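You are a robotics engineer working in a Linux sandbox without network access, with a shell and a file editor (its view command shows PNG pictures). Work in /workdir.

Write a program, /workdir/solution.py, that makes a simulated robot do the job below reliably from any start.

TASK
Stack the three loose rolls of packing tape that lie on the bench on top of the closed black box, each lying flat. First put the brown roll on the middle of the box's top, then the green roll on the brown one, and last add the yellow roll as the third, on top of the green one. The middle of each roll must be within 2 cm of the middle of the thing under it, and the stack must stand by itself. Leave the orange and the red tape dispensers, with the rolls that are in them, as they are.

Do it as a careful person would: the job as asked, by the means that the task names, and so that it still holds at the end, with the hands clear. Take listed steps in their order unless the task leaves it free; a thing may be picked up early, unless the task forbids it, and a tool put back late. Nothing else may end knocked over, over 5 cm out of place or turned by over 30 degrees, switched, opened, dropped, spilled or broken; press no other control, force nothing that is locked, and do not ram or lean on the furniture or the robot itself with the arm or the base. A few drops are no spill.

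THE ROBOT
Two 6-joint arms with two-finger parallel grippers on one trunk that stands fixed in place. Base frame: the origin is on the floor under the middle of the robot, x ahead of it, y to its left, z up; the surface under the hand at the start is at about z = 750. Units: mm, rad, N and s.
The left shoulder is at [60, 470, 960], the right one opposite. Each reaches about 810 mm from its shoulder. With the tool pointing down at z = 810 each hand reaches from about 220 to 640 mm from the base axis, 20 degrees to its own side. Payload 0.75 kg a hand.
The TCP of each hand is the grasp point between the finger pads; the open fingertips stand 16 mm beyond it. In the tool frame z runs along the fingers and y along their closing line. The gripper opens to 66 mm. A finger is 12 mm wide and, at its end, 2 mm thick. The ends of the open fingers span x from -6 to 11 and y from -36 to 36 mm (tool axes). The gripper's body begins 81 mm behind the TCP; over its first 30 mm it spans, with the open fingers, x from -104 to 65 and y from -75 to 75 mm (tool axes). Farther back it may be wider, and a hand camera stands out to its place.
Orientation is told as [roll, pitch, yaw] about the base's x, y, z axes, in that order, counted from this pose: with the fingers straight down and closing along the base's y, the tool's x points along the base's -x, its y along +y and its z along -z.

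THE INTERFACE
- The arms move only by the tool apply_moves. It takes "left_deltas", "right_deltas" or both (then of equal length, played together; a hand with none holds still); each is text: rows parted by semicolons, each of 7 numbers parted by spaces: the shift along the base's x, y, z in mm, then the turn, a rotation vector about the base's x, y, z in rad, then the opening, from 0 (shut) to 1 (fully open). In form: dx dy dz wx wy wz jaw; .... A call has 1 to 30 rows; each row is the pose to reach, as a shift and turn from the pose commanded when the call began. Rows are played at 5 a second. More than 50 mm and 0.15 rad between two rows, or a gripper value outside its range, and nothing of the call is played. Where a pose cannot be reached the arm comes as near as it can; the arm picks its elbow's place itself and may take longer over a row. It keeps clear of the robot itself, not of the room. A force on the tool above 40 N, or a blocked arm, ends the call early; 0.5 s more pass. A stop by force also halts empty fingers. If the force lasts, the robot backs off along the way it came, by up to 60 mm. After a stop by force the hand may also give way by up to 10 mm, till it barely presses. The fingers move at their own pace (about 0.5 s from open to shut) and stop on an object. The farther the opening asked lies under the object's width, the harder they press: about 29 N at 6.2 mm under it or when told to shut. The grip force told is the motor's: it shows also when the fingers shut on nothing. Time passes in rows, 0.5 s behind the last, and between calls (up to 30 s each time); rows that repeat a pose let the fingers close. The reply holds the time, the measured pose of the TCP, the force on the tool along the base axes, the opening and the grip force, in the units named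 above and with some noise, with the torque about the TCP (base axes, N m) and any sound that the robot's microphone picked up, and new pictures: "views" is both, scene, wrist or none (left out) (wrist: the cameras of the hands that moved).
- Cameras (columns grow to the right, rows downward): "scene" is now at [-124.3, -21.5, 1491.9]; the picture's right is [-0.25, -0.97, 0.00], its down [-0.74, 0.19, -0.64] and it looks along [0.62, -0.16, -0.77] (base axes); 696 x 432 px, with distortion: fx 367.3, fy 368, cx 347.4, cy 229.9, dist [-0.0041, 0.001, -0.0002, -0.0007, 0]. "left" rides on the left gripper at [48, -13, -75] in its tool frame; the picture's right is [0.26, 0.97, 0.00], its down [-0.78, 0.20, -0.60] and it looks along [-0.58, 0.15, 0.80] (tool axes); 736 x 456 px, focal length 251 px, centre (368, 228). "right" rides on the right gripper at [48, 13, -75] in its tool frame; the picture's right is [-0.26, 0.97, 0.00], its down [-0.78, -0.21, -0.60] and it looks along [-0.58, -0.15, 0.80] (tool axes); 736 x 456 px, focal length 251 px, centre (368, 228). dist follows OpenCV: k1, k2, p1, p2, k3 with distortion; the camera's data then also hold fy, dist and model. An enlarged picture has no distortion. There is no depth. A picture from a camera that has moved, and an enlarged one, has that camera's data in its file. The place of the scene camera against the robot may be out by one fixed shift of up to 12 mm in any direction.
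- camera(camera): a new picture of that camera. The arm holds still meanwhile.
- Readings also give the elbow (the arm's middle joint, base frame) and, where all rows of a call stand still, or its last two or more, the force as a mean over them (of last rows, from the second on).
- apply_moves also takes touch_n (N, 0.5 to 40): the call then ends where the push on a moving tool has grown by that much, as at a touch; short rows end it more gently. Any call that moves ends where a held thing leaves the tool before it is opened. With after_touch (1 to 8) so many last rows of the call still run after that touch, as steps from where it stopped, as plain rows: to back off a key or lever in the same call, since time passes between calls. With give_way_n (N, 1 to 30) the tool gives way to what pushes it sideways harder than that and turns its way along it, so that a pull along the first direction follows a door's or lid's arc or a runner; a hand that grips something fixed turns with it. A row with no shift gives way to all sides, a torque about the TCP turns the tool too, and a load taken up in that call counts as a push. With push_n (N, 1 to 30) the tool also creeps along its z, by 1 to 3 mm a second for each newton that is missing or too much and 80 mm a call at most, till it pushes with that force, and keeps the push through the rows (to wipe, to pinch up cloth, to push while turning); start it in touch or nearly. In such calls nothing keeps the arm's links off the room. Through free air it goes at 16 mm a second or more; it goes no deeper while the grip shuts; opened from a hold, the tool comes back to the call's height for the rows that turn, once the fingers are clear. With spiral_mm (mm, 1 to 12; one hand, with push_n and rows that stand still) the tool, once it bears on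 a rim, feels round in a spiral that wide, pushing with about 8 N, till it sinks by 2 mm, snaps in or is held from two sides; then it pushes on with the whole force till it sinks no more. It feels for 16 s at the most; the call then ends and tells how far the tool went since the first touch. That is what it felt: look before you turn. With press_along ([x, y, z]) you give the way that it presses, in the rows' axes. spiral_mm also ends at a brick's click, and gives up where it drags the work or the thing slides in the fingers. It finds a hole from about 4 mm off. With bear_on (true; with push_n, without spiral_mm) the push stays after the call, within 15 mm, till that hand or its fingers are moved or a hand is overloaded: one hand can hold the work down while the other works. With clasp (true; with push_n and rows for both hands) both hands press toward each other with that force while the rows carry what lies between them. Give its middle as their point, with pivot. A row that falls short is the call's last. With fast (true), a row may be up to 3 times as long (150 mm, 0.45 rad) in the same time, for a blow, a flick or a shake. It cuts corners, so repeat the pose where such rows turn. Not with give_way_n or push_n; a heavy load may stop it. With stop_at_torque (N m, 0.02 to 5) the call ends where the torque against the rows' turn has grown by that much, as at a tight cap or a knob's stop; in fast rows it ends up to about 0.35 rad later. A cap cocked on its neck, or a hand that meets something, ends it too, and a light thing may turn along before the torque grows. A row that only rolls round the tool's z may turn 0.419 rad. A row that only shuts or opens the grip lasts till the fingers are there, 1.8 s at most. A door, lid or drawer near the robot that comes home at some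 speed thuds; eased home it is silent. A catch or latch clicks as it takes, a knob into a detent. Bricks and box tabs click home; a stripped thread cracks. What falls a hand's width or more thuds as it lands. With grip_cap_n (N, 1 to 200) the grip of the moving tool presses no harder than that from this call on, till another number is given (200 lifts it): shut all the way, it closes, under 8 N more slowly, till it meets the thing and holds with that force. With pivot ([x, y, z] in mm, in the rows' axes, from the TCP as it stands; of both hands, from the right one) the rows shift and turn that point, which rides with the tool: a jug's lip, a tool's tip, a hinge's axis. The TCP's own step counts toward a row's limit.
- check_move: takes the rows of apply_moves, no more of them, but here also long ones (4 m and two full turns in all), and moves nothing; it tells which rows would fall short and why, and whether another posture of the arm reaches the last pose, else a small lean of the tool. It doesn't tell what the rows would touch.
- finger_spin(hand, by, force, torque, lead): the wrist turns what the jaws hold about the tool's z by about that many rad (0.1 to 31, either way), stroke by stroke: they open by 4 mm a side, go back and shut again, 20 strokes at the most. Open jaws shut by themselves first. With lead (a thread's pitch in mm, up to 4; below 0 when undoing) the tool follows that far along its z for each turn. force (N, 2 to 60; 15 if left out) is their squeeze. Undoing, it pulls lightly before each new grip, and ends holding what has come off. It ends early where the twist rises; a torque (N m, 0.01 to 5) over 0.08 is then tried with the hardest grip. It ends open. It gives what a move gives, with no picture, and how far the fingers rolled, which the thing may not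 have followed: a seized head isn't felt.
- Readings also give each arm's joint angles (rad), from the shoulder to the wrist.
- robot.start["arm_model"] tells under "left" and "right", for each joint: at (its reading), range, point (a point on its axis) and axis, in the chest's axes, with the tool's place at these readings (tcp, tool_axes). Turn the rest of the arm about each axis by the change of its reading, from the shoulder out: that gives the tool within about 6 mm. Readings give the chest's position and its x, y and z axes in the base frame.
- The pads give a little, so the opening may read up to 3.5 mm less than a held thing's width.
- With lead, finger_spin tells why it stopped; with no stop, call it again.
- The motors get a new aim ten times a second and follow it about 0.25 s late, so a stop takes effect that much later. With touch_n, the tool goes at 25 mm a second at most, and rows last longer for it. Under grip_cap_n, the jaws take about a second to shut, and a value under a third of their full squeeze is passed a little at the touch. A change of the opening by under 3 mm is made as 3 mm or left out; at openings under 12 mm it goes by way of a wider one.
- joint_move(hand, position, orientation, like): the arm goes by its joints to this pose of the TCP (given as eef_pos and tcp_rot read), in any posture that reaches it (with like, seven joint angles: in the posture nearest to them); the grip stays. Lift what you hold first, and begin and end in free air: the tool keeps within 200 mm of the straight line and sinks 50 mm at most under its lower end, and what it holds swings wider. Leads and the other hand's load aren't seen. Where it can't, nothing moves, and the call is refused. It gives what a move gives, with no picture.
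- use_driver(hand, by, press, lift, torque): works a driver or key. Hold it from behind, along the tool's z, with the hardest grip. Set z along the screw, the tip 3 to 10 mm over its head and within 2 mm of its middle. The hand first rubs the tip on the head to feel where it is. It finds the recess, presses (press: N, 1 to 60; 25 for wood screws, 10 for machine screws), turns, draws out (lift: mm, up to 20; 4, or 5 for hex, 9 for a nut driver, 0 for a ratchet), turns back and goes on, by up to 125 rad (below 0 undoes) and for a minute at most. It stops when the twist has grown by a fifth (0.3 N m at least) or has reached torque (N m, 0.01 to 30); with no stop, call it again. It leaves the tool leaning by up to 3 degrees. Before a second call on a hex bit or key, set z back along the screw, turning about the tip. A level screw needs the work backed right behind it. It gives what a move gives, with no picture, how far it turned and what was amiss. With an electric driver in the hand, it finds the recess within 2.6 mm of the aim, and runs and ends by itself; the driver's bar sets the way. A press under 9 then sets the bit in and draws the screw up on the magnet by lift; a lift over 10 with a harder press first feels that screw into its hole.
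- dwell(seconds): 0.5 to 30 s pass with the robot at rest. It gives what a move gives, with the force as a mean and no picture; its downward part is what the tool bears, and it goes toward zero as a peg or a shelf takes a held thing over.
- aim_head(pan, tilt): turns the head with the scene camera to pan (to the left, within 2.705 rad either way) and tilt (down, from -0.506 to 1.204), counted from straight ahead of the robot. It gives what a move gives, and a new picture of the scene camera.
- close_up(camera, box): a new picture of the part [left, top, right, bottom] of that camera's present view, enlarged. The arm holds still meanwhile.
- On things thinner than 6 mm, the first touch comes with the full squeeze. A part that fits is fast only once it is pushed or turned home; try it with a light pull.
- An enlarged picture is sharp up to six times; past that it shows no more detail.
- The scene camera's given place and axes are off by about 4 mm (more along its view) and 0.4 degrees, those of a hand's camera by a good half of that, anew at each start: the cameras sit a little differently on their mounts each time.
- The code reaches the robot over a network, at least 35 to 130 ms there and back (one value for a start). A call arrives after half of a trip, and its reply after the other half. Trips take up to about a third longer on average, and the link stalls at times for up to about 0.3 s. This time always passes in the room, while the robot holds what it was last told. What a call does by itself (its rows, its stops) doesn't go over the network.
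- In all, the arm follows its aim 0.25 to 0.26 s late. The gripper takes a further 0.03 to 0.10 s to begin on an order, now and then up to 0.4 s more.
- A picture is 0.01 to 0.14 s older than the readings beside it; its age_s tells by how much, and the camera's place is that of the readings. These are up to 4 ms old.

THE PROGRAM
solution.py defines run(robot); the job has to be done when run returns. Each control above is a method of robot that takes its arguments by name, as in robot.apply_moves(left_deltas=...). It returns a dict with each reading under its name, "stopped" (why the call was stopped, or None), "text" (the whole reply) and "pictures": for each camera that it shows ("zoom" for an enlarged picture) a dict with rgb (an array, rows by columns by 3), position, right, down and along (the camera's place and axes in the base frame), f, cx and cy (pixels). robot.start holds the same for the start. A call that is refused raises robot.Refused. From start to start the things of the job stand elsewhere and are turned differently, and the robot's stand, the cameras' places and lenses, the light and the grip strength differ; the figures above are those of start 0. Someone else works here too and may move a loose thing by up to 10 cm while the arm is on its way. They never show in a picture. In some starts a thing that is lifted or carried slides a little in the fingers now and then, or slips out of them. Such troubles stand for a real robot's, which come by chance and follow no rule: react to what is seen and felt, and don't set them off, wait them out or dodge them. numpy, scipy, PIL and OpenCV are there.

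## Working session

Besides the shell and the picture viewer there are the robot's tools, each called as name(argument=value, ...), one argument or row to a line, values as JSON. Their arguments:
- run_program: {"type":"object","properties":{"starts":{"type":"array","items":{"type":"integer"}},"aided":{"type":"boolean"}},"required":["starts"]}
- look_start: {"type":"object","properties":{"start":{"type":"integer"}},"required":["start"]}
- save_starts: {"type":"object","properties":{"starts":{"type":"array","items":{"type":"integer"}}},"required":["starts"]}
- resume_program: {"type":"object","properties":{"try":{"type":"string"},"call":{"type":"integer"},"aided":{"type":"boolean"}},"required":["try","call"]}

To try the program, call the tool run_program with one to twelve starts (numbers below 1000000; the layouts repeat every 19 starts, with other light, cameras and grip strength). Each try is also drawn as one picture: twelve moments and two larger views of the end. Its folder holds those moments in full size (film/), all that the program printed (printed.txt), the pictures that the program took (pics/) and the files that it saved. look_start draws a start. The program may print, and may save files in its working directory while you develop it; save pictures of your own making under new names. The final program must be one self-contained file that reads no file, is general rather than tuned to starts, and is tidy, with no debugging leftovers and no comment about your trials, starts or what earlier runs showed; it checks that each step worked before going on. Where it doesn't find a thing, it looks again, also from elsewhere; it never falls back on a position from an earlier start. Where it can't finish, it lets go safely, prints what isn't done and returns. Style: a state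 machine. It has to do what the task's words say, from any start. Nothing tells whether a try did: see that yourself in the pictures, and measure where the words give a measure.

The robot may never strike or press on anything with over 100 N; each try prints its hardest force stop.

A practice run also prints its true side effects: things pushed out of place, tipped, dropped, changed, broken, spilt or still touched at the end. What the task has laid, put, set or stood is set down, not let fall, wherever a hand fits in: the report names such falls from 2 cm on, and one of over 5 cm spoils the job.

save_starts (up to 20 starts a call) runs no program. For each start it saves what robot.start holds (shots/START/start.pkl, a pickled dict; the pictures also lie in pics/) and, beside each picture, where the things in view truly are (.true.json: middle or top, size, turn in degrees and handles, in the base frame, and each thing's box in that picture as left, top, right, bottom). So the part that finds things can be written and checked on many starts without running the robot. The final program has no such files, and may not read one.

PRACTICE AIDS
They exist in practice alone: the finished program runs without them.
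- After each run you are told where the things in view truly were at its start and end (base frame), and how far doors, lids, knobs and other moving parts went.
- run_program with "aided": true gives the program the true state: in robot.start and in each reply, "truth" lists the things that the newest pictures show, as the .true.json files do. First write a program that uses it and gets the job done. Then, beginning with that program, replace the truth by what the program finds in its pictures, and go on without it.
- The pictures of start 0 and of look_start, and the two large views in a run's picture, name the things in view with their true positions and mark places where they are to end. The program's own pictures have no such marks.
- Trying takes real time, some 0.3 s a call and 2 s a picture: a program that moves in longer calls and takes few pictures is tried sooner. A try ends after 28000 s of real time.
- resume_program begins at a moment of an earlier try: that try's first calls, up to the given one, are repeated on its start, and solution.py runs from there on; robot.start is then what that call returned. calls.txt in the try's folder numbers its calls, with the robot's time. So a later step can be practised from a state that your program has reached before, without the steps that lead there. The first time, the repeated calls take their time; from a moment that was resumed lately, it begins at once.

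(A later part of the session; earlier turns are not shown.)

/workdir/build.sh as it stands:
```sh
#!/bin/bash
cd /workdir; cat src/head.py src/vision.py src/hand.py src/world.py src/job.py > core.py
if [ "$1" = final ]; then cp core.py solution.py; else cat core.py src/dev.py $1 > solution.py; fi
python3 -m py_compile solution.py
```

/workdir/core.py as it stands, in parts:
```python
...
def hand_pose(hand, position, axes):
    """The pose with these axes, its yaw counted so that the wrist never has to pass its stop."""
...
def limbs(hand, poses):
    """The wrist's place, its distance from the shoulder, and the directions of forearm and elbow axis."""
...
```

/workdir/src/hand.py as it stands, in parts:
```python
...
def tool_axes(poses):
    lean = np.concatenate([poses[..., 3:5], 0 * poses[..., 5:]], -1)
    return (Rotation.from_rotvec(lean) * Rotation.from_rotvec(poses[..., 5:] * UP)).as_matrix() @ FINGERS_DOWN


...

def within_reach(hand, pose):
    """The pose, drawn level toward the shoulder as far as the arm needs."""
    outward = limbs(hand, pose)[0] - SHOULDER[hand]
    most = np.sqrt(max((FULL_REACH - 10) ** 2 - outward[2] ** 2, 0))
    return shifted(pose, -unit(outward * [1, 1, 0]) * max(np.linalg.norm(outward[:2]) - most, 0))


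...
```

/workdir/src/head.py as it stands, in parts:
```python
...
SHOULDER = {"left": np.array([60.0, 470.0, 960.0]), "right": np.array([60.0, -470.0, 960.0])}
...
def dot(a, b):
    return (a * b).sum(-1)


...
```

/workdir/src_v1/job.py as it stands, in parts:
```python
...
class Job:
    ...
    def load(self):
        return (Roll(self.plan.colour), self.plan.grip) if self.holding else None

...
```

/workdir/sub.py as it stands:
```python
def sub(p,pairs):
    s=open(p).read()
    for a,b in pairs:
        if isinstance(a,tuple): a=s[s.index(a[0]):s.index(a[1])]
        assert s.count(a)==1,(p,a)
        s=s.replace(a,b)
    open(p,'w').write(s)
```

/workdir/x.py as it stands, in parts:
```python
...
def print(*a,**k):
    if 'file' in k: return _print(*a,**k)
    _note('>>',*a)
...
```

```bash
cd /workdir && cat src/vision.py
```

```text
# ---------------------------------------------------------------- pictures

class View:
    """One picture with its camera: projection, colours and edges."""

    def __init__(self, picture, white=None):
        self.rgb = np.asarray(picture["rgb"], np.float32)
        self.height, self.width = self.rgb.shape[:2]
        self.position = np.array(picture["position"], float)
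        self.axes = np.array([picture[k] for k in ("right", "down", "along")], float)
        self.focal = np.array([picture["f"], picture.get("fy", picture["f"])], float)
        self.centre = np.array([picture["cx"], picture["cy"]], float)
        self.dist = picture.get("dist")
        self.white = self.bench_colour() if white is None else white
        balanced = cv2.GaussianBlur(self.rgb, (0, 0), 1.0) / self.white.astype(np.float32)
        hue, self.saturation, self.value = np.moveaxis(cv2.cvtColor(balanced, cv2.COLOR_RGB2HSV), 2, 0)
        self.hue = (hue + 60) % 360 - 60
        self.light = self.white.mean() * float(np.percentile(self.value, 80))
        self.clear_to = np.full(self.value.shape, 5000, np.float32)     # the depth to which each pixel sees
        self._fields, self._paints = {}, {}

    def bench_colour(self):
        """The colour cast of the light and the camera, from the pale surface in view."""
        colours = self.colours(grid(BENCH_X, BENCH_Y, 12, BENCH_Z))
        high, low = colours.max(1), colours.min(1)
        pale = colours[(high < 245) & (low > 60) & (low > 0.7 * high)]
        return np.median(pale / pale.mean(1, keepdims=True), 0) if len(pale) > 50 else np.ones(3)

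    def project(self, points):
        local = (points - self.position) @ self.axes.T
        xy = local[..., :2] / np.maximum(local[..., 2:], 5)
        if self.dist is not None:
            k1, k2, p1, p2, k3 = self.dist
            x, y = xy[..., 0], xy[..., 1]
            r2 = np.minimum(x * x + y * y, 4)
            gain = 1 + r2 * (k1 + r2 * (k2 + r2 * k3))
            xy = np.stack([x * gain + 2 * p1 * x * y + p2 * (r2 + 2 * x * x),
                           y * gain + p1 * (r2 + 2 * y * y) + 2 * p2 * x * y], -1)
        return xy * self.focal + self.centre - 0.5

    def depth(self, points):
        return (points - self.position) @ self.axes[2]

    def at_height(self, point, z):
        """The point at this height that lies on the same line of sight."""
        return self.position + (point - self.position) * (z - self.position[2]) / (point[2] - self.position[2])

    def scale(self, point):
        """Pixels to a millimetre at a point."""
        return self.focal[0] / max(self.depth(point), 20)

    def contains(self, pixels):
        return np.all((pixels >= 2) & (pixels < [self.width - 3, self.height - 3]), -1)

    def shows(self, points, pixels):
        return self.contains(pixels) & (self.depth(points) < self.sample(self.clear_to, pixels)[..., 0])

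    @staticmethod
    def sample(image, pixels):
        flat = pixels.reshape(-1, 2).astype(np.float32)
        padded = np.resize(flat, (len(flat) // 1024 + 1, 1024, 2))
        values = cv2.remap(image, padded, None, cv2.INTER_LINEAR, borderMode=cv2.BORDER_REPLICATE)
        return values.reshape(len(padded) * 1024, -1)[:len(flat)].reshape(*pixels.shape[:-1], -1)

    def colours(self, points):
        pixels = self.project(points)
        return self.sample(self.rgb, pixels)[self.contains(pixels)]

    def paint(self, name):
        """1 where the picture has this colour, else 0."""
        if name not in self._paints:
            if name == "black":
                mask = (self.value < 0.27 * self.light) & (self.saturation * self.value < 11)
            else:
                hue_from, hue_to, least, most = PAINTS[name]
                mask = ((self.hue > hue_from) & (self.hue < hue_to) & (self.saturation > least)
                        & (self.saturation <= most) & (self.saturation * self.value > 7))
            self._paints[name] = mask.astype(np.float32)
        return self._paints[name]

    def share(self, name, points, weights=1.0):
        """The share of the points in view that have this colour."""
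        pixels = self.project(points)
        weights = weights * self.shows(points, pixels)
        return (self.sample(self.paint(name), pixels)[..., 0] * weights).sum(-1) / (weights.sum(-1) + 1)

    def edge_field(self, blur):
        """The direction of the edges as (cos 2a, sin 2a), of a length near 1 on a clear edge."""
        blur = float(np.clip(2 ** (round(2 * np.log2(blur)) / 2), 0.7, 16))
        if blur not in self._fields:
            red, green, blue = np.moveaxis(np.log(self.rgb + 24), 2, 0)
            channels = np.dstack([(red + green + blue) / 3, red - green, (red + green) / 2 - blue])
            smooth = cv2.GaussianBlur(channels, (0, 0), max(0.7, blur / 2))
            gx, gy = cv2.Sobel(smooth, cv2.CV_32F, 1, 0) / 8, cv2.Sobel(smooth, cv2.CV_32F, 0, 1) / 8
            xx, yy, xy = dot(gx, gx), dot(gy, gy), dot(gx, gy)
            faint = (0.05 / max(1.0, blur / 2)) ** 2
            field = np.dstack([xx - yy, 2 * xy]) / (xx + yy + faint)[..., None]
            self._fields[blur] = cv2.GaussianBlur(field, (0, 0), blur / 2)
        return self._fields[blur]

    def outline(self, points):
        """A mask of what a convex body with these corners covers."""
        mask = np.zeros((self.height, self.width), np.uint8)
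        return cv2.fillConvexPoly(mask, cv2.convexHull(self.project(points).astype(np.int32)), 1) > 0

    def hide_body(self, points, beyond=0.0):
        """Leave out of all fits what lies within the body's outline and beyond this depth."""
        mask = self.outline(points)
        self.clear_to[mask] = np.minimum(self.clear_to[mask], beyond)

    def hide_balls(self, centres, radii):
        for centre, radius in zip(centres, radii):
            cv2.circle(self.clear_to, [int(v) for v in self.project(centre)], int(radius * self.scale(centre)), 0, -1)

    def hide_fingers(self):
        self.clear_to[cv2.erode(self.paint("black"), np.ones((7, 7), np.uint8)) > 0] = 0


# ---------------------------------------------------------------- shapes

class Roll:
    """A roll of tape. Its pose is its middle and its axis; if covered, only its tread shows."""

    def __init__(self, colour, covered=False):
        self.colour, self.radius, self.covered = colour, ROLL_RADIUS[colour], covered

    @staticmethod
    def frame(poses, eye):
        """For each pose two radial directions, the first toward the eye, and the axis toward the eye."""
        to_eye = eye - poses[:, :3]
        axis = unit(poses[:, 3:])
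        axis = axis * np.where(dot(axis, to_eye) < 0, -1, 1)[:, None]
        near = unit(to_eye - axis * dot(axis, to_eye)[:, None] + 1e-6)
        return np.stack([near, np.cross(axis, near), axis], 1), dot(to_eye, near)[:, None], dot(to_eye, axis)[:, None]

    def rings(self, poses, eye, rings, count):
        """Points on rings, each given by its radius and its height over the middle."""
        around = heading((np.arange(count) + 0.5) * 2 * np.pi / count)
        local = np.vstack([radius * around + height * UP for radius, height in rings])
        return poses[:, None, :3] + local @ self.frame(poses, eye)[0]

    def facing(self, poses, eye, count):
        """Round the roll: how well the face, the tread and the hole's far rim can be seen."""
        _, eye_out, eye_up = self.frame(poses, eye)
        turn = (np.arange(count) + 0.5) * 2 * np.pi / count
        slant = (eye_up - ROLL_HEIGHT / 2) / np.hypot(eye_out, eye_up)
        face = np.clip(slant / 0.4, 0, 1) * np.full(count, not self.covered)
        tread = eye_out * np.cos(turn) > self.radius
        part = ROLL_HEIGHT / (eye_up + ROLL_HEIGHT / 2)
        at_face = np.hypot(HOLE_RADIUS * np.cos(turn) * (1 - part) + eye_out * part,
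                           HOLE_RADIUS * np.sin(turn) * (1 - part))
        return face, 1.0 * tread, face * (at_face < HOLE_RADIUS - 2)

    def edges(self, poses, eye, count):
        """Points on the edges, the edges' directions there, and how much each point counts."""
        half = ROLL_HEIGHT / 2
        basis, eye_out, _ = self.frame(poses, eye)
        face, tread, through = self.facing(poses, eye, count)
        circles = self.rings(poses, eye, [(HOLE_RADIUS, half), (CORE_RADIUS, half), (self.radius, half),
                                          (self.radius, -half), (HOLE_RADIUS, -half)], count)
        axis = basis[:, None, 2]
        heights = np.linspace(-0.8, 0.8, max(3, count // 8))[None, :, None] * half
        graze = np.arccos(np.minimum(self.radius / eye_out, 1))
        flanks = np.hstack([poses[:, None, :3] + self.radius * heading(sign * graze) @ basis + heights * axis
                            for sign in (-1, 1)])
        along = np.cross(axis, circles - poses[:, None, :3]) / self.radius
        return (np.hstack([circles, flanks]), np.hstack([along, np.broadcast_to(axis, flanks.shape)]),
                np.hstack([face, face, np.maximum(face, tread), tread, 0.5 * through,
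                           np.broadcast_to(graze > 0.65, flanks.shape[:2])]))

    def painted(self, poses, eye):
        """Points on the tape, and how much each counts."""
        face, tread, _ = self.facing(poses, eye, 16)
        rings = [(46.0, ROLL_HEIGHT / 2), (self.radius, 14.0), (self.radius, -14.0)]
        return self.rings(poses, eye, rings, 16), np.hstack([face, tread, tread])

    def corners(self, pose, margin=0.0):
        rings = [(self.radius + margin, sign * (ROLL_HEIGHT / 2 + margin)) for sign in (-1, 1)]
        return self.rings(pose[None], pose[:3] + [1.0, 2.0, 3.0], rings, 24)[0]

    def distance(self, pose, points):
        offset = points - pose[:3]
        height = offset @ pose[3:]
        outward = np.sqrt(np.maximum(dot(offset, offset) - height ** 2, 0))
        return solid_distance(outward - self.radius, np.abs(height) - ROLL_HEIGHT / 2)

    def looks_right(self, view, pose):
        """Whether it has its own colour, which ends at its flanks, and no dispenser's hub in its hole."""
        points, weights = self.painted(pose[None], view.position)
        shares = {colour: view.share(colour, points, weights)[0] for colour in ORDER}
        hub = view.share("hub", self.rings(pose[None], view.position, [(33.0, ROLL_HEIGHT / 2)], 32))[0]
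        beside = self.rings(pose[None], view.position, product(self.radius + np.array([15, 25]), (-12, 0, 12)), 2)[0]
        beyond = min(view.share(self.colour, beside[side::2]) for side in (0, 1))
        return shares[self.colour] >= max(0.15, 2 * beyond, *shares.values()) and (self.covered or hub < 0.35)


class Box:
    """The upright box. Its pose is the middle of its top and its turn."""

    colour = "black"

    @staticmethod
    def walls(poses, eye):
        normals = [heading(poses[:, 3] + k * np.pi / 2)[:, None] for k in range(4)]
        return normals, [dot(eye - poses[:, None, :3], normal) > BOX_WIDTH / 2 for normal in normals]

    def edges(self, poses, eye, count):
        along = np.linspace(-0.85, 0.85, max(3, count // 4))[None, :, None]
        top, drop = poses[:, None, :3], BOX_HEIGHT * UP
        normals, facing = self.walls(poses, eye)
        parts = []
        for k in range(4):
            out, across = normals[k], normals[(k + 1) % 4]
            rim = top + BOX_WIDTH / 2 * (out + along * across)
            post = top + BOX_WIDTH / 2 * (out + across) - drop * (1 + along) / 2
            parts += [(rim, across, np.where(facing[k], 0.4, 1.0)), (rim - drop, across, 0.7 * facing[k]),
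                      (post, UP, 0.7 * (facing[k] != facing[(k + 1) % 4]))]
        return (np.hstack([p for p, _, _ in parts]),
                np.hstack([np.broadcast_to(d, p.shape) for p, d, _ in parts]),
                np.hstack([np.broadcast_to(w, p.shape[:2]) for p, _, w in parts]))

    def painted(self, poses, eye):
        """Points on the walls and in the corners of the top, which a stack leaves bare."""
        a, b = (g.reshape(1, -1, 1) for g in np.meshgrid([-0.8, 0, 0.8], [0.1, 0.4, 0.8]))
        top = poses[:, None, :3]
        normals, facing = self.walls(poses, eye)
        points = [top + BOX_WIDTH / 2 * (n + a * np.cross(UP, n)) - BOX_HEIGHT * b * UP for n in normals]
        points += [top + 0.41 * BOX_WIDTH * (n + np.cross(UP, n)) for n in normals]
        return np.hstack(points), np.hstack([np.repeat(np.hstack(facing), 9, 1), np.full((len(poses), 4), 2.0)])

    @staticmethod
    def corners(pose, margin=0.0):
        top = pose[:3] + (BOX_WIDTH / 2 + margin) * np.sqrt(2) * heading(pose[3] + np.pi * np.arange(0.25, 2, 0.5))
        return np.vstack([top + margin * UP, top - (BOX_HEIGHT + margin) * UP])

    @staticmethod
    def distance(pose, points):
        offset = points - pose[:3]
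        sides = [np.abs(offset @ heading(pose[3] + k * np.pi / 2)) - BOX_WIDTH / 2 for k in (0, 1)]
        return solid_distance(*sides, offset[..., 2])

    def looks_right(self, view, pose):
        return view.share("black", *self.painted(pose[None], view.position))[0] > 0.4


def solid_distance(*beyond):
    """The distance from a solid, given how far a point lies beyond each of its square-set faces."""
    beyond = np.array(beyond)
    return np.linalg.norm(np.maximum(beyond, 0), axis=0) + np.minimum(beyond.max(0), 0)


# ---------------------------------------------------------------- fitting shapes to pictures

def edge_pixels(view, shape, poses, count):
    """Where a shape's edges fall in a picture: pixels, unit normals and weights."""
    points, directions, weights = shape.edges(poses, view.position, count)
    pixels = view.project(points)
    run = unit(view.project(points + directions) - pixels + 1e-9)
    return pixels, np.stack([-run[..., 1], run[..., 0]], -1), weights * view.shows(points, pixels)


def edge_score(view, shape, poses, blur, count):
    """How well the edges of each pose agree with the picture, from about 0 to 1."""
    pixels, normals, weights = edge_pixels(view, shape, poses, count)
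    field = view.sample(view.edge_field(blur), pixels)
    nx, ny = normals[..., 0], normals[..., 1]
    agreement = field[..., 0] * (nx * nx - ny * ny) + field[..., 1] * 2 * nx * ny
    return dot(agreement, weights) / (weights.sum(1) + 0.2 * count)


def in_batches(function, poses):
    return np.concatenate([function(poses[start:start + 1000]) for start in range(0, len(poses), 1000)])


def paint_score(view, shape, poses):
    return in_batches(lambda some: view.share(shape.colour, *shape.painted(some, view.position)), poses)


def merit(view, shape, poses, blur, count):
    edges = in_batches(lambda some: edge_score(view, shape, some, blur, count), poses)
    return edges + 0.25 * paint_score(view, shape, poses)


def snap(view, shape, pose, guess, spread):
    """Draw a nearly right pose onto the edges, held lightly toward the guess."""
    pose = pose.copy()
    scale = view.scale(pose[:3])
    smooth = cv2.GaussianBlur(view.rgb, (0, 0), max(0.7, 0.25 * scale))
    nudges = np.where(np.arange(len(pose)) < 3, 0.2, 0.004)
    for width in np.array([2.0, 1.5, 1.5, 1.0, 1.0]) * max(scale, 1.2):
        pixels, normals, weights = edge_pixels(view, shape, np.vstack([pose, pose + np.diag(nudges)]), 72)
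        offsets = np.linspace(-width, width, 21)
        across = normals[0][:, None]
        probe = pixels[0][:, None] + offsets[:, None] * across
        contrast = np.linalg.norm(view.sample(smooth, probe + 0.6 * across)
                                  - view.sample(smooth, probe - 0.6 * across), axis=2)
        miss, strength = offsets[contrast.argmax(1)], contrast.max(1)
        trust = weights[0] * (strength > 4) * strength / (strength + 8) * (1 - (miss / width) ** 2)
        trust /= max(scale, 1.0) ** 2
        slopes = dot(pixels[1:] - pixels[0], normals[0]).T / nudges
        normal = slopes.T @ (slopes * trust[:, None]) + np.diag(spread ** -2.0)
        pose += np.linalg.solve(normal, slopes.T @ (trust * miss) + (guess - pose) / spread ** 2)
    return pose


def fit(view, shape, guess, spread, tries=2000):
    """The pose near the guess that suits the picture best, and the score of its edges."""
    random = np.random.default_rng(0)
    spread = np.array(spread, float)
    scale = view.scale(guess[:3])
    stride = np.minimum(spread, np.where(np.arange(len(guess)) < 3, 5.0, 0.08))

    def ranked(poses, blur, count):
        stray = (((poses - guess) / spread) ** 2).sum(1)
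        return poses[np.argsort(0.004 * stray - merit(view, shape, poses, blur * scale, count))]

    poses = ranked(np.vstack([guess, guess + spread * random.normal(size=(tries, len(guess)))]), 4.0, 20)
    for blur, shrink in ((2.8, 0.8), (2.0, 0.6), (2.0, 0.4), (1.4, 0.3), (1.0, 0.2)):
        best = poses[:20]
        poses = ranked(np.vstack([best, *(best + shrink * stride * random.normal(size=(15, *best.shape)))]), blur, 28)
    pose = ranked(np.array([snap(view, shape, pose, guess, spread) for pose in poses[[0, 3, 9]]]), 0.7, 72)[0]
    if isinstance(shape, Roll):
        pose[3:] = unit(pose[3:])
    return pose, edge_score(view, shape, pose[None], 0.7 * scale, 72)[0]


def measure(view, shape, guess, spread, least=0.4, tries=2000):
    """The shape's pose near the guess, or None if the picture doesn't show it there."""
    pose, score = fit(view, shape, guess, spread, tries)
    return pose if score >= least and shape.looks_right(view, pose) else None


def candidates(view, shape, places, turns, most):
    """The likeliest poses of a shape among all these places and turns, well apart."""
    places = places[view.contains(view.project(places))]
    if not len(places):
        return []
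    scale = view.scale(places.mean(0))
    nearby = cv2.blur(view.paint(shape.colour), (int(110 * scale) + 1,) * 2)
    poses = combine(places[view.sample(nearby, view.project(places))[:, 0] > 0.08], turns)
    if len(poses):
        poses = poses[paint_score(view, shape, poses) > 0.3]
    if len(poses):
        poses = poses[np.argsort(-merit(view, shape, poses, 4.0 * scale, 20))]
    found = []
    while len(poses) and len(found) < most:
        found.append(poses[0])
        poses = poses[apart(poses, poses[0]) > 35]
    return found
```

```bash
cd /workdir && cat nv.sh ev.sh low.py; ls runs | tail -40; cat drop.py
```

```text
#!/bin/bash
# compact view of notes: nv.sh RUN FROM_PATTERN LINES
awk '/^      lag/{printf " %s",$0; next}{printf "\n%s",$0}' $1/notes.txt | sed 's/  */ /g' | sed -n "/$2/,\$p" | head -${3:-60} | cut -c1-${4:-170}
#!/bin/bash
for d in "$@"; do echo "== $d"; awk '/^SURVEY|^SEARCH/{s=1} /^CHOOSE/{s=0} /^>>|^WEAK|^SEARCH|^SET_ASIDE|cpu/{print} /^APPROACH/{print "    cost",$4} s&&/see (brown|green|yellow) /&&!/LOW|NOTRIGHT/&&!/tilt (0|180)$/{print} /heard|stopped/{print}' $d/notes.txt | sed 's/  */ /g' | cut -c1-150; done
import sys,re,numpy as np
for d in sys.argv[1:]:
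    st='';out=[];F=None;Z=None
    Ls=open(d+'/notes.txt').read().split('\n')
    for j,l in enumerate(Ls):
        if l and l[0] not in ' >W':
            if st=='LOWER' and out: print(d[5:].ljust(12),' | '.join(out),'' if l.startswith('RELEASE') else 'FAIL')
            st=l.split()[0]; out=[]
        if st!='LOWER': continue
        m=re.search(r'move \w t\S+ \[(.*?)\] F \[(.*?)\]',l)
        if m: F=np.array(m[2].split(),float); lag=Ls[j+1].split()[-1]
        m=re.search(r'see (brown|green|yellow) scn .*true \[(.*?)\] tilt (\d+)',l)
        if m and F is not None:
            t=np.array(m[2].split(),float); g=(t[2]-874+24)%48-24; tl=int(m[3]); tl=min(tl,180-tl)
            out.append(f"{m[1][0]} F{F[2]:.0f} l{lag} g{g:.0f} t{tl}"); F=None
010_start3
010_start4
010_start5
011_start1
011_start2
011_start6
011_start7
012_start10
012_start11
012_start12
012_start13
012_start8
012_start9
013_start14
013_start15
013_start16
013_start18
014_start14
014_start19
014_start22
014_start27
015_start20
015_start21
015_start23
015_start24
016_start20
016_start25
016_start26
016_start33
017_start28
017_start29
017_start30
018_start20
018_start29
019_start20
019_start29
020_start20
020_start21
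020_start22
020_start29

# ---- provoked drops
_D={'n':0}
_mv0=Arm.move
def _mv2(self,stops,jaw=None,stride=35.0,**o):
    if _ST['s']=='carry' and len(stops)>1:
        if 'rng' not in _D:
            _D['rng']=np.random.default_rng(int(np.asarray(self.robot.start['pictures']['scene']['rgb']).sum())%2**31+SALT)
        g=_D['rng']
        if _D['n']<MOSTD and g.random()<PD:
            _D['n']+=1
            P=steps(self.command,stops,stride); k=max(1,int(len(P)*g.uniform(0.25,0.85)))
            _note('WEAK at',np.round(P[k-1][:3]))
            _mv0(self,list(P[:k]),jaw,stride+1)
            _mv0(self,list(P[k:k+2]),self.opening+g.uniform(3.5,7),stride+1)
            _mv0(self,[self.command],0,stride)
            return False
    return _mv0(self,stops,jaw,stride,**o)
Arm.move=_mv2
_print=print
def print(*a,**k):
    if 'file' in k: return _print(*a,**k)
    _note('>>',*a)
    if not a[0].startswith('taking'): _print(*a)
```

```bash
cd /workdir && ./nv.sh runs/017_start28 'cost 7.9' 120 190
```

```text
APPROACH left cost 7.9 grip [ 9.47 44.75 6.97 -0.71 0. -0.71] pick [377.2 220.31 794.38 0.52 0.6 -0.59]
 126 move l t189.8 [392. 211. 932.] F [-22. 19. -3.] o 44.1 left hand out of reach, approached as far as the arm can: row 12 (row 12: joint 5 at its e
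 127 move l t193.8 [ 259. 438. 1132.] F [10. -1. 11.] o 44.1 lag 72
>> the hand was stopped on its way to the brown roll
CLEAR_VIEW
 128 move l t196.4 [ 260. 438. 1125.] F [10. -0. 10.] o 44.1 lag 72
SURVEY
 130 see black scn [ 336.3 -111.6 844. ] [0.64] d2 s0.79 err [-5.7 7.4 -6. ] true [ 342. -119. 850.] tilt 0
 130 see yellow scn [ 347.4 -176.5 957.9] [ 0.05 -0.01] d17 s0.28 LOW err [ 17.4 103.5 183.9] true [ 330. -280. 774.] tilt 0
 131 see brown scn [393.2 262.8 800.8] [ 0.81 -0.59] d6 s0.55 err [-10.8 7.8 -0.2] true [404. 255. 801.] tilt 90
 132 see yellow scn [ 521.4 -240.2 772.7] [ 0.01 -0. ] d6 s0.75 err [-8.6 9.8 -1.3] true [ 530. -250. 774.] tilt 0
SEARCH
 138 move r t206.5 [ 383. -281. 1046.] F [3. 0. 8.] o 50.0 lag 5
 139 see green cam [ 314.7 -274. 772. ] [-0.02 -0.05] d1 s0.73 err [-15.3 6. -2. ] true [ 330. -280. 774.] tilt 0
 140 move r t209.9 [ 302. -458. 1052.] F [14. 1. 7.] o 50.0 lag -2
CHOOSE
>> taking the brown roll with the left hand
APPROACH left cost 8.5 grip [ 9.47 -44.75 6.97 -0.71 0. -0.71] pick [428.8 292.19 803. 0.52 0.6 -0.59]
 141 move l t214.3 [441. 284. 939.] F [-27. 16. -4.] o 44.1 lag 70
 142 see brown cam [402.3 261.3 797.6] [ 0.78 -0.62] d10 s0.52 err [-1.7 6.3 -3.4] true [404. 255. 801.] tilt 90
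 143 move l t216.2 [459. 270. 864.] F [-26. 17. 6.] o 43.9 left hand out of reach, approached as far as the arm can: row 5 (row 5: joint 5 at its end
 144 move l t218.4 [433. 287. 950.] F [ 26. -15. -0.] o 44.1 lag 81
 145 see brown cam [394.1 255.3 796.8] [ 0.71 -0.7 ] d10 s0.51 err [-1.9 7.3 -4.2] true [396. 248. 801.] tilt 90
 146 move l t220.9 [456. 253. 851.] F [-25. 17. 3.] o 44.1 lag 97
 147 see brown cam [396.7 254.8 800.8] [ 0.71 -0.7 ] d5 s0.45 err [ 2.7 5.8 -0.2] true [394. 249. 801.] tilt 90
 148 move l t222.1 [459. 250. 842.] F [-29. 21. 3.] o 44.1 left hand out of reach, approached as far as the arm can: row 1 (row 1: joint 5 at its end
 149 move l t223.4 [452. 254. 838.] F [ 32. -22. -7.] o 44.1 lag 85
 150 see brown cam [396.2 254.5 800.9] [ 0.71 -0.7 ] d1 s0.45 err [ 2.2 5.5 -0.1] true [394. 249. 801.] tilt 90
 151 move l t224.8 [460. 250. 855.] F [-29. 19. 2.] o 44.1 left hand out of reach, approached as far as the arm can: row 1 (row 1: joint 5 at its end
 152 move l t225.9 [446. 259. 838.] F [ 30. -20. -6.] o 44.1 lag 85
 153 see brown cam [396.9 256.8 801.5] [ 0.75 -0.66] d2 s0.44 err [2.9 5.8 0.5] true [394. 251. 801.] tilt 89
>> the hand did not come to rest over the brown roll
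CLEAR_VIEW
 154 move l t228.3 [ 378. 313. 1014.] F [-2. 0. -9.] o 44.1 left hand out of reach, approached as far as the arm can: row 7 (row 7: joint 5 at its end
 155 move l t229.3 [ 378. 313. 1017.] F [ 5. -3. -4.] o 44.1 left hand out of reach, approached as far as the arm can: row 2 (row 2: joint 5 at its end lag 264
 156 move l t230.0 [ 375. 315. 1025.] F [ 20. -13. 2.] o 44.1 left hand out of reach, approached as far as the arm can: row 1 (row 1: joint 5 at its end
 157 move l t233.4 [465. 246. 818.] F [-29. 20. 3.] o 44.1 left hand out of reach, approached as far as the arm can: row 14 (row 14: joint 2, 5 at it lag 65
>> the left hand was stopped on its way aside
CLEAR_VIEW
 158 move l t237.9 [ 259. 439. 1120.] F [10. -1. 11.] o 44.1 lag 67
SURVEY
 160 see black scn [ 336.6 -111.6 843.5] [0.64] d2 s0.79 err [-5.4 7.4 -6.5] true [ 342. -119. 850.] tilt 0
 160 see yellow scn [ 347. -176.2 959.3] [ 0.04 -0.01] d15 s0.27 LOW err [ 17. 103.8 185.3] true [ 330. -280. 774.] tilt 0
 161 see brown scn [335.9 299.2 775.9] [ 0. -0.] d5 s0.65 err [-12.1 7.2 1.9] true [348. 292. 774.] tilt 0
 162 see yellow scn [ 521.2 -240. 773. ] [ 0.01 -0. ] d6 s0.75 err [-8.8 10. -1. ] true [ 530. -250. 774.] tilt 0
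SEARCH
 168 move r t247.4 [ 381. -282. 1049.] F [3. 1. 7.] o 50.0 lag 5
 169 see green cam [ 314. -273.3 772.6] [-0. -0.05] d1 s0.73 err [-16. 6.7 -1.4] true [ 330. -280. 774.] tilt 0
 170 move r t250.8 [ 301. -460. 1053.] F [13. 2. 7.] o 50.0 lag 0
CHOOSE
>> taking the brown roll with the left hand
APPROACH left cost 4.8 grip [-1.44 44.75 6.06 0.54 0. -0.84] pick [308.74 263.57 781.8 0.37 0.45 -0.7 ]
 171 move l t255.0 [308. 264. 934.] F [ 4. -2. 7.] o 44.1 lag 72
 172 see brown cam [353.5 298.5 769.9] [-0.02 -0.05] d19 s0.76 err [ 5.5 6.5 -4.1] true [348. 292. 774.] tilt 0
 173 move l t257.6 [343. 248. 813.] F [-12. 11. 5.] o 44.1 lag 68
 174 see brown cam [355.4 296.6 772.8] [ 0.02 -0.01] d4 s0.64 err [ 7.4 4.6 -1.2] true [348. 292. 774.] tilt 0
TAKE
 175 move l t259.8 [334. 256. 785.] F [ 8. -6. 13.] o 44.1 lag 75
 176 see brown cam [356.2 293.5 772.1] [ 0.02 -0.01] d3 s0.65 err [ 7.2 3.5 -1.9] true [349. 290. 774.] tilt 0
 177 move l t261.3 [334. 256. 785.] F [ 7. -5. 13.] o 44.1 lag 75
 178 move l t263.5 [312. 274. 906.] F [12. -8. -5.] o 44.1 lag 59
>> the fingers did not get hold of the brown roll
CLEAR_VIEW
 179 move l t267.0 [ 257. 438. 1121.] F [10. -3. 10.] o 44.1 lag 68
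SURVEY
 181 see black scn [ 336.5 -111.7 843.8] [0.64] d3 s0.79 err [-5.5 7.3 -6.2] true [ 342. -119. 850.] tilt 0
 181 see yellow scn [ 353.8 -163.9 962. ] [ 0.03 -0.03] d4 s0.21 LOW err [ 23.8 116.1 188. ] true [ 330. -280. 774.] tilt 0
 182 see brown scn [337.1 297.3 775.7] [ 0. -0.] d6 s0.65 err [-11.9 7.3 1.7] true [349. 290. 774.] tilt 0
 183 see yellow scn [ 522.2 -240.2 772.2] [ 0.01 -0. ] d5 s0.75 err [-7.8 9.8 -1.8] true [ 530. -250. 774.] tilt 0
SEARCH
 189 move r t276.5 [ 381. -279. 1047.] F [2. 2. 8.] o 50.0 lag 4
 190 see green cam [ 312.7 -275.8 776.8] [-0.02 -0.05] d1 s0.73 err [-17.3 4.2 2.8] true [ 330. -280. 774.] tilt 0
 191 move r t279.9 [ 303. -459. 1053.] F [13. 2. 8.] o 50.0 lag 0
CHOOSE
>> taking the brown roll with the left hand
APPROACH left cost 4.8 grip [-1.44 44.75 6.06 0.54 0. -0.84] pick [304.17 266.9 781.7 0.44 0.37 -0.87]
 192 move l t284.3 [297. 262. 935.] F [ 3. -1. 6.] o 44.1 lag 72
 193 see brown cam [353.9 295.1 770.7] [ 0.01 -0.03] d18 s0.75 err [ 4.9 5.1 -3.3] true [349. 290. 774.] tilt 0
 194 move l t286.9 [333. 244. 815.] F [-14. 11. 4.] o 44.1 lag 68
 195 see brown cam [356.5 293.9 772.9] [ 0.03 -0.02] d4 s0.64 err [ 7.5 3.9 -1.1] true [349. 290. 774.] tilt 0
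TAKE
 196 move l t289.2 [331. 261. 786.] F [ 9. -8. 16.] o 43.9 lag 76
 197 see brown cam [357.2 292. 772.3] [ 0.02 -0.01] d2 s0.66 err [ 8.2 3. -1.7] true [349. 289. 774.] tilt 0
 198 move l t290.6 [331. 261. 786.] F [ 8. -6. 15.] o 43.9 lag 75
 199 move l t292.7 [307. 274. 908.] F [ 13. -10. -3.] o 44.1 lag 60
>> the fingers did not get hold of the brown roll
CLEAR_VIEW
 200 move l t296.7 [ 259. 437. 1122.] F [10. -2. 12.] o 44.1 lag 69
SURVEY
 202 see black scn [ 336.7 -111.6 843.6] [0.64] d2 s0.79 err [-5.3 7.4 -6.4] true [ 342. -119. 850.] tilt 0
 202 see yellow scn [ 347.9 -176.5 959.1] [ 0.03 -0.01] d16 s0.25 LOW err [ 17.9 103.5 185.1] true [ 330. -280. 774.] tilt 0
 203 see brown scn [337.6 296.3 775.9] [ 0.01 -0. ] d6 s0.65 err [-11.4 7.3 1.9] true [349. 289. 774.] tilt 0
 204 see yellow scn [ 520.2 -239.5 774.3] [ 0.01 -0. ] d3 s0.75 err [-9.8 10.5 0.3] true [ 530. -250. 774.] tilt 0
SEARCH
 210 move r t306.1 [ 381. -280. 1048.] F [4. 0. 7.] o 50.0 lag 4
 211 see green cam [ 311.8 -275.7 776.8] [-0.02 -0.06] d2 s0.72 err [-18.2 4.3 2.8] true [ 330. -280. 774.] tilt 0
 212 move r t309.6 [ 301. -460. 1053.] F [13. 1. 7.] o 50.0 lag -0
CHOOSE
>> taking the brown roll with the left hand
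APPROACH left cost 4.8 grip [-1.44 44.75 6.06 0.54 0. -0.84] pick [299.95 272.05 781.92 0.5 0.29 -1.05]
 213 move l t314.1 [285. 262. 935.] F [ 3. -2. 6.] o 44.1 lag 72
 214 see brown cam [354.9 294.1 771. ] [ 0.01 -0.03] d18 s0.74 err [ 5.9 5.1 -3. ] true [349. 289. 774.] tilt 0
 215 move l t316.7 [326. 245. 816.] F [-12. 10. 4.] o 44.1 lag 69
 216 see brown cam [357.4 292.2 772.8] [ 0.03 -0.02] d4 s0.64 err [ 8.4 3.2 -1.2] true [349. 289. 774.] tilt 0
TAKE
 217 move l t319.1 [327. 265. 787.] F [ 6. -6. 16.] o 44.1 lag 76
 218 see brown cam [357.5 290.9 772.1] [ 0.02 -0.02] d1 s0.66 err [ 7.5 2.9 -1.9] true [350. 288. 774.] tilt 0
 219 move l t320.4 [327. 265. 786.] F [ 4. -6. 16.] o 44.1 lag 76
 220 move l t322.8 [299. 276. 908.] F [10. -9. -5.] o 44.1 lag 59
>> the fingers did not get hold of the brown roll
CLEAR_VIEW
 221 move l t326.9 [ 256. 438. 1122.] F [10. -2. 10.] o 44.1 lag 68
SURVEY
 223 see black scn [ 336.5 -111.6 843.8] [0.64] d2 s0.79 err [-5.5 7.4 -6.2] true [ 342. -119. 850.] tilt 0
 223 see yellow scn [ 350.3 -162.6 960.3] [ 0.07 -0.03] d4 s0.22 LOW err [ 20.3 117.4 186.3] true [ 330. -280. 774.] tilt 0
 224 see brown scn [337.8 295.2 776.1] [ 0.01 -0. ] d6 s0.65 err [-12.2 7.2 2.1] true [350. 288. 774.] tilt 0
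 225 see yellow scn [ 521.3 -240.1 772.9] [ 0.01 -0. ] d6 s0.75 err [-8.7 9.9 -1.1] true [ 530. -250. 774.] tilt 0
SEARCH
 231 move r t336.3 [ 382. -279. 1048.] F [3. 1. 7.] o 50.0 lag 5
 232 see green cam [ 311.7 -276.4 777.8] [-0.02 -0.06] d2 s0.72 err [-18.3 3.6 3.8] true [ 330. -280. 774.] tilt 0
```

```bash
cd /workdir && ./build.sh && echo built
```

```text
built
```

```bash
cd /workdir && python3 - <<'E'
import pickle,glob,numpy as np
st,L=pickle.load(open('runs/017_start28/log.pkl','rb'))
for i in (125,126,142,147,153,154,156):
    n,s,k,r=L[i]
    h='left'
    rows=k[h+'_deltas'].split(';')
    print(i+1,len(rows),'last row',rows[-1],'\n  ',[l for l in r['text'].split('\n') if 'reach' in l], r[h+'_eef_pos'],r[h+'_tcp_rot'],r['left_joint angles'] if 'left_joint angles' in r else [k for k in r])
print(st['arm_model']['left'])
E
grep -l "out of reach" runs/*/notes.txt | xargs grep -c "out of reach"
```

```text
126 16 last row  133.8373 -228.7738 -199.0738 0.3288 0.7358 -0.5561 0.6667 
   ['left hand out of reach, approached as far as the arm can: row 12 (row 12: joint 5 at its end (1 is at the shoulder); short by 10.0 mm and 0.035 rad)'] [391.6, 211.1, 932.5] [0.122, 0.749, -0.51] [0.668, 0.824, 0.0, 0.888, -0.016, 2.187, 0.106]
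127 17 last row  -133.8373 228.7738 199.0738 -0.3288 -0.7358 0.5561 0.6667 
   [] [259.0, 438.4, 1132.0] [-0.026, -0.024, 0.016] [0.136, -0.504, 0.0, 1.805, 0.023, 1.813, 0.157]
143 7 last row  26.3400 -20.8683 -104.7716 0.0537 0.0598 -0.0747 0.6667 
   ['left hand out of reach, approached as far as the arm can: row 5 (row 5: joint 5 at its end (1 is at the shoulder); short by 9.0 mm and 0.017 rad)'] [458.9, 270.3, 863.7] [0.124, 0.807, -0.564] [0.531, 1.07, 0.0, 0.67, -0.182, 2.197, -0.131]
148 2 last row  5.1705 -3.2343 -13.2032 0.0208 0.0141 -0.0103 0.6667 
   ['left hand out of reach, approached as far as the arm can: row 1 (row 1: joint 5 at its end (1 is at the shoulder); short by 8.0 mm and 0.017 rad)'] [458.9, 250.4, 841.9] [0.119, 0.807, -0.686] [0.586, 1.148, 0.0, 0.588, -0.234, 2.189, -0.209]
154 21 last row  -210.8928 194.1643 299.6415 -0.4327 -0.7776 0.7274 0.6667 
   ['left hand out of reach, approached as far as the arm can: row 7 (row 7: joint 5 at its end (1 is at the shoulder); short by 6.0 mm and 0.0 rad)'] [378.2, 313.1, 1014.0] [0.059, 0.773, -0.669] [0.541, 0.487, 0.0, 1.22, -0.182, 2.19, -0.199]
155 22 last row  210.8928 -194.1643 -299.6415 0.4327 0.7776 -0.7274 0.6667 
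   ['left hand out of reach, approached as far as the arm can: row 2 (row 2: joint 5 at its end (1 is at the shoulder); short by 17.0 mm and 0.0 rad)'] [377.9, 313.4, 1017.1] [0.063, 0.764, -0.667] [0.541, 0.478, 0.0, 1.218, -0.183, 2.192, -0.199]
157 20 last row  132.9928 -107.5643 -305.7415 0.1018 0.0409 -0.1023 0.6667 
   ['left hand out of reach, approached as far as the arm can: row 14 (row 14: joint 2, 5 at its end (1 is at the shoulder); short by 7.0 mm and 0.0 rad)'] [464.7, 246.1, 818.0] [0.122, 0.789, -0.693] [0.59, 1.222, 0.0, 0.513, -0.237, 2.171, -0.211]
{'at': [0.98419, 0.68103, 0.0, 0.7395, 0.00017, 1.73695, 0.98105], 'range': [[-3.05433, 3.05433], [-1.81514, 1.22173], [0.0, 0.0], [0.03491, 3.10669], [-3.05433, 3.05433], [-1.8326, 2.19911], [-3.05433, 3.05433]], 'point': [[60.0, 470.0, -48.0], [60.0, 470.0, 0.0], [60.0, 470.0, 0.0], [190.2, 274.2, 195.6], [299.6, 109.5, 225.5], [354.4, 27.1, 240.5], [353.4, 28.5, 135.7]], 'axis': [[0.0, 0.0, -1.0], [0.8328, 0.5535, 0.0], [0.0, 0.0, 0.0], [0.8328, 0.5535, 0.0], [-0.5473, 0.8234, -0.1496], [0.8328, 0.5535, -0.0001], [0.009, -0.0133, 0.9999]], 'slides': [False, False, False, False, False, False, False], 'tcp': [352.6, 29.8, 40.8], 'tool_axes': [[-1.0, 0.0023, 0.0082], [0.0024, 0.9999, 0.0133], [-0.0082, 0.0133, -0.9999]]}
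runs/010_start2/notes.txt:1
runs/015_start20/notes.txt:9
runs/017_start28/notes.txt:8
runs/019_start20/notes.txt:10
runs/019_start29/notes.txt:11
```

```bash
cd /workdir && python3 - <<'E'
import pickle,glob,numpy as np
for d in ['010_start2','015_start20','019_start20','019_start29']:
    st,L=pickle.load(open(f'runs/{d}/log.pkl','rb'))
    print(d)
    c=0
    for i,(n,s,k,r) in enumerate(L):
        if n=='apply_moves' and 'out of reach' in r['text']:
            h='left' if 'left_deltas' in k else 'right'
            rows=k[h+'_deltas'].split(';')
            c+=1
            if c<5: print(' ',i+1,s,len(rows),[l[:200] for l in r['text'].split('\n') if 'reach' in l], r[h+'_eef_pos'],r['stopped'])
st,L=pickle.load(open(f'runs/017_start28/log.pkl','rb'))
print(L[125][3]['text']); print(list(L[125][3].keys()))
E
```

```text
010_start2
  60 take 5 ["right hand out of reach, approached as far as the arm can: row 1 (row 1: the arm would meet the robot's body; short by 4.0 mm and 0.052 rad)"] [277.3, -288.7, 831.2] None
015_start20
  85 carry 6 ['right hand out of reach, approached as far as the arm can: row 2 (row 2: the arm is stretched; short by 21.0 mm and 0.0 rad)'] [401.1, 8.8, 886.4] None
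  92 carry 6 ['right hand out of reach, approached as far as the arm can: row 4 (row 4: joint 2 at its end (1 is at the shoulder); short by 21.0 mm and 0.0 rad)'] [400.3, 19.0, 845.8] None
  99 carry 6 ['right hand out of reach, approached as far as the arm can: row 5 (row 5: joint 2 at its end (1 is at the shoulder); short by 12.0 mm and 0.0 rad)'] [390.6, 34.3, 838.8] None
  106 carry 6 ['right hand out of reach, approached as far as the arm can: row 5 (row 5: joint 2 at its end (1 is at the shoulder); short by 24.0 mm and 0.0 rad)'] [387.5, 31.3, 830.1] None
019_start20
  496 lower 3 ['right hand out of reach, approached as far as the arm can: row 1 (row 1: joint 5 at its end (1 is at the shoulder); short by 4.0 mm and 0.017 rad)'] [376.1, -76.6, 1111.8] None
  508 lower 3 ['right hand out of reach, approached as far as the arm can: row 1 (row 1: joint 5 at its end (1 is at the shoulder); short by 3.0 mm and 0.017 rad)'] [323.4, -141.4, 1199.1] None
  514 lower 3 ['right hand out of reach, approached as far as the arm can: row 2 (row 2: joint 5 at its end (1 is at the shoulder); short by 4.0 mm and 0.017 rad)'] [284.9, -179.6, 1228.7] None
  519 lower 3 ['right hand out of reach, approached as far as the arm can: row 2 (row 2: joint 5 at its end (1 is at the shoulder); short by 6.0 mm and 0.017 rad)'] [250.1, -217.9, 1252.4] None
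019_start29
  363 lower 3 ['right hand out of reach, approached as far as the arm can: row 2 (row 2: joint 5 at its end (1 is at the shoulder); short by 5.0 mm and 0.017 rad)'] [376.4, -169.2, 1199.4] None
  369 lower 3 ['right hand out of reach, approached as far as the arm can: row 1 (row 1: joint 5 at its end (1 is at the shoulder); short by 5.0 mm and 0.017 rad)'] [329.5, -215.9, 1242.9] None
  374 lower 4 ['right hand out of reach, approached as far as the arm can: row 2 (row 2: joint 5 at its end (1 is at the shoulder); short by 7.0 mm and 0.052 rad)'] [277.3, -258.9, 1269.2] None
  375 lower 4 ['right hand out of reach, approached as far as the arm can: row 1 (row 1: joint 5 at its end (1 is at the shoulder); short by 4.0 mm and 0.017 rad)'] [277.3, -258.8, 1269.5] None
time_s: 189.8
left_eef_pos: [391.6, 211.1, 932.5]
left_tcp_rot: [0.122, 0.749, -0.51]
left_ft_force: [-22.3, 18.8, -2.8]
left_torque: [-0.16, -0.43, 0.01]
left_opening: 44.1
left_grasp_force: 0.1
left_joint angles: [0.668, 0.824, 0.0, 0.888, -0.016, 2.187, 0.106]
left_elbow: [264.1, 308.0, 1120.0]
left hand out of reach, approached as far as the arm can: row 12 (row 12: joint 5 at its end (1 is at the shoulder); short by 10.0 mm and 0.035 rad)
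right_eef_pos: [300.9, -460.6, 1054.8]
right_tcp_rot: [0.005, 0.008, -0.003]
right_ft_force: [11.7, 1.1, 5.4]
right_torque: [-0.1, 0.26, -0.03]
right_opening: 50.0
right_grasp_force: 0.0
right_joint angles: [0.035, -0.384, 0.0, 1.974, 0.005, 1.559, 0.038]
right_elbow: [3.1, -472.1, 1260.1]
left joints allow a turn about the tool's z of: [3.142, -2.793]
chest position: [-0.0, -0.2, 959.8]
chest axes: [[1.0, 0.0, 0.0], [0.0, 1.0, 0.0], [0.0, 0.0, 1.0]]
head pan, tilt: [-0.049, 0.88]
['stopped', 'text', 'time_s', 'left_eef_pos', 'left_tcp_rot', 'left_ft_force', 'left_torque', 'left_opening', 'left_grasp_force', 'left_joint angles', 'left_elbow', 'left hand out of reach, approached as far as the arm can', 'right_eef_pos', 'right_tcp_rot', 'right_ft_force', 'right_torque', 'right_opening', 'right_grasp_force', 'right_joint angles', 'right_elbow', "left joints allow a turn about the tool's z of", 'chest position', 'chest axes', 'head pan, tilt', 'truth', 'pictures']
```

```bash
cd /workdir && python3 - <<'E'
import re,glob,numpy as np,pickle,sys
sys.path.insert(0,'.')
import core
from scipy.spatial.transform import Rotation
v=[]
for f in sorted(glob.glob('runs/0*/notes.txt')):
    st=''
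    for l in open(f):
        if l and l[0] not in ' >W': st=l.split()[0]
        m=re.match(r'\s+lag \((\d+)\) (-?\d+)',l)
        if m and st=='CLEAR_VIEW': v.append((int(m[1]),int(m[2])))
v=np.array(v); print(len(v),np.percentile(v,[0,5,50,95,99,100],axis=0))
# model pitch against joint 5
st,L=pickle.load(open('runs/017_start28/log.pkl','rb'))
d=[]
for n,s,k,r in L:
    if n=='apply_moves':
        h='left' if 'left_deltas' in k else 'right'
        ax=Rotation.from_euler('xyz',r[h+'_tcp_rot']).as_matrix()@core.FINGERS_DOWN
        p=core.hand_pose(h,np.array(r[h+'_eef_pos']),ax)
        f=core.limbs(h,p)[2]
        d.append((np.arccos(f@ax[:,2]),r[h+'_joint angles'][5]))
d=np.array(d); print(np.percentile(d[:,0]-d[:,1],[0,5,50,95,100])); print(d[d[:,1]>2.05].round(2).tolist())
E
```

```text
72 [[ 0.   -1.  ]
 [ 2.    0.  ]
 [ 5.    4.  ]
 [ 7.45  7.  ]
 [ 8.    7.29]
 [ 8.    8.  ]]
[-0.00287776 -0.00216091 -0.00036723  0.00138496  0.00605927]
[[2.19, 2.19], [2.19, 2.2], [2.2, 2.2], [2.19, 2.19], [2.17, 2.17], [2.19, 2.19], [2.15, 2.15], [2.19, 2.19], [2.1, 2.09], [2.19, 2.19], [2.19, 2.19], [2.19, 2.19], [2.17, 2.17]]
```

```bash
cd /workdir && cat sub.py && python3 - <<'E'
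from sub import sub
sub('src/hand.py', [
(('def within_reach(hand, pose):','    outward = limbs(hand, pose)[0] - SHOULDER[hand]\n'),
'''def within_reach(hand, pose):
    """The pose, set more upright and drawn level toward the shoulder as far as the arm needs."""
    while np.hypot(*pose[3:5]) > 0.05 and dot(limbs(hand, pose)[2], tool_axes(pose)[:, 2]) < np.cos(FULL_PITCH):
        pose = pose * [1, 1, 1, 0.9, 0.9, 1]
    outward = limbs(hand, pose)[0] - SHOULDER[hand]
'''),
])
E
grep -n "def within_reach" -A8 src/hand.py
```

```text
def sub(p,pairs):
    s=open(p).read()
    for a,b in pairs:
        if isinstance(a,tuple): a=s[s.index(a[0]):s.index(a[1])]
        assert s.count(a)==1,(p,a)
        s=s.replace(a,b)
    open(p,'w').write(s)
88:def within_reach(hand, pose):
89-    """The pose, set more upright and drawn level toward the shoulder as far as the arm needs."""
90-    while np.hypot(*pose[3:5]) > 0.05 and dot(limbs(hand, pose)[2], tool_axes(pose)[:, 2]) < np.cos(FULL_PITCH):
91-        pose = pose * [1, 1, 1, 0.9, 0.9, 1]
92-    outward = limbs(hand, pose)[0] - SHOULDER[hand]
93-    outward = limbs(hand, pose)[0] - SHOULDER[hand]
94-    most = np.sqrt(max((FULL_REACH - 10) ** 2 - outward[2] ** 2, 0))
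95-    return shifted(pose, -unit(outward * [1, 1, 0]) * max(np.linalg.norm(outward[:2]) - most, 0))
96-
```

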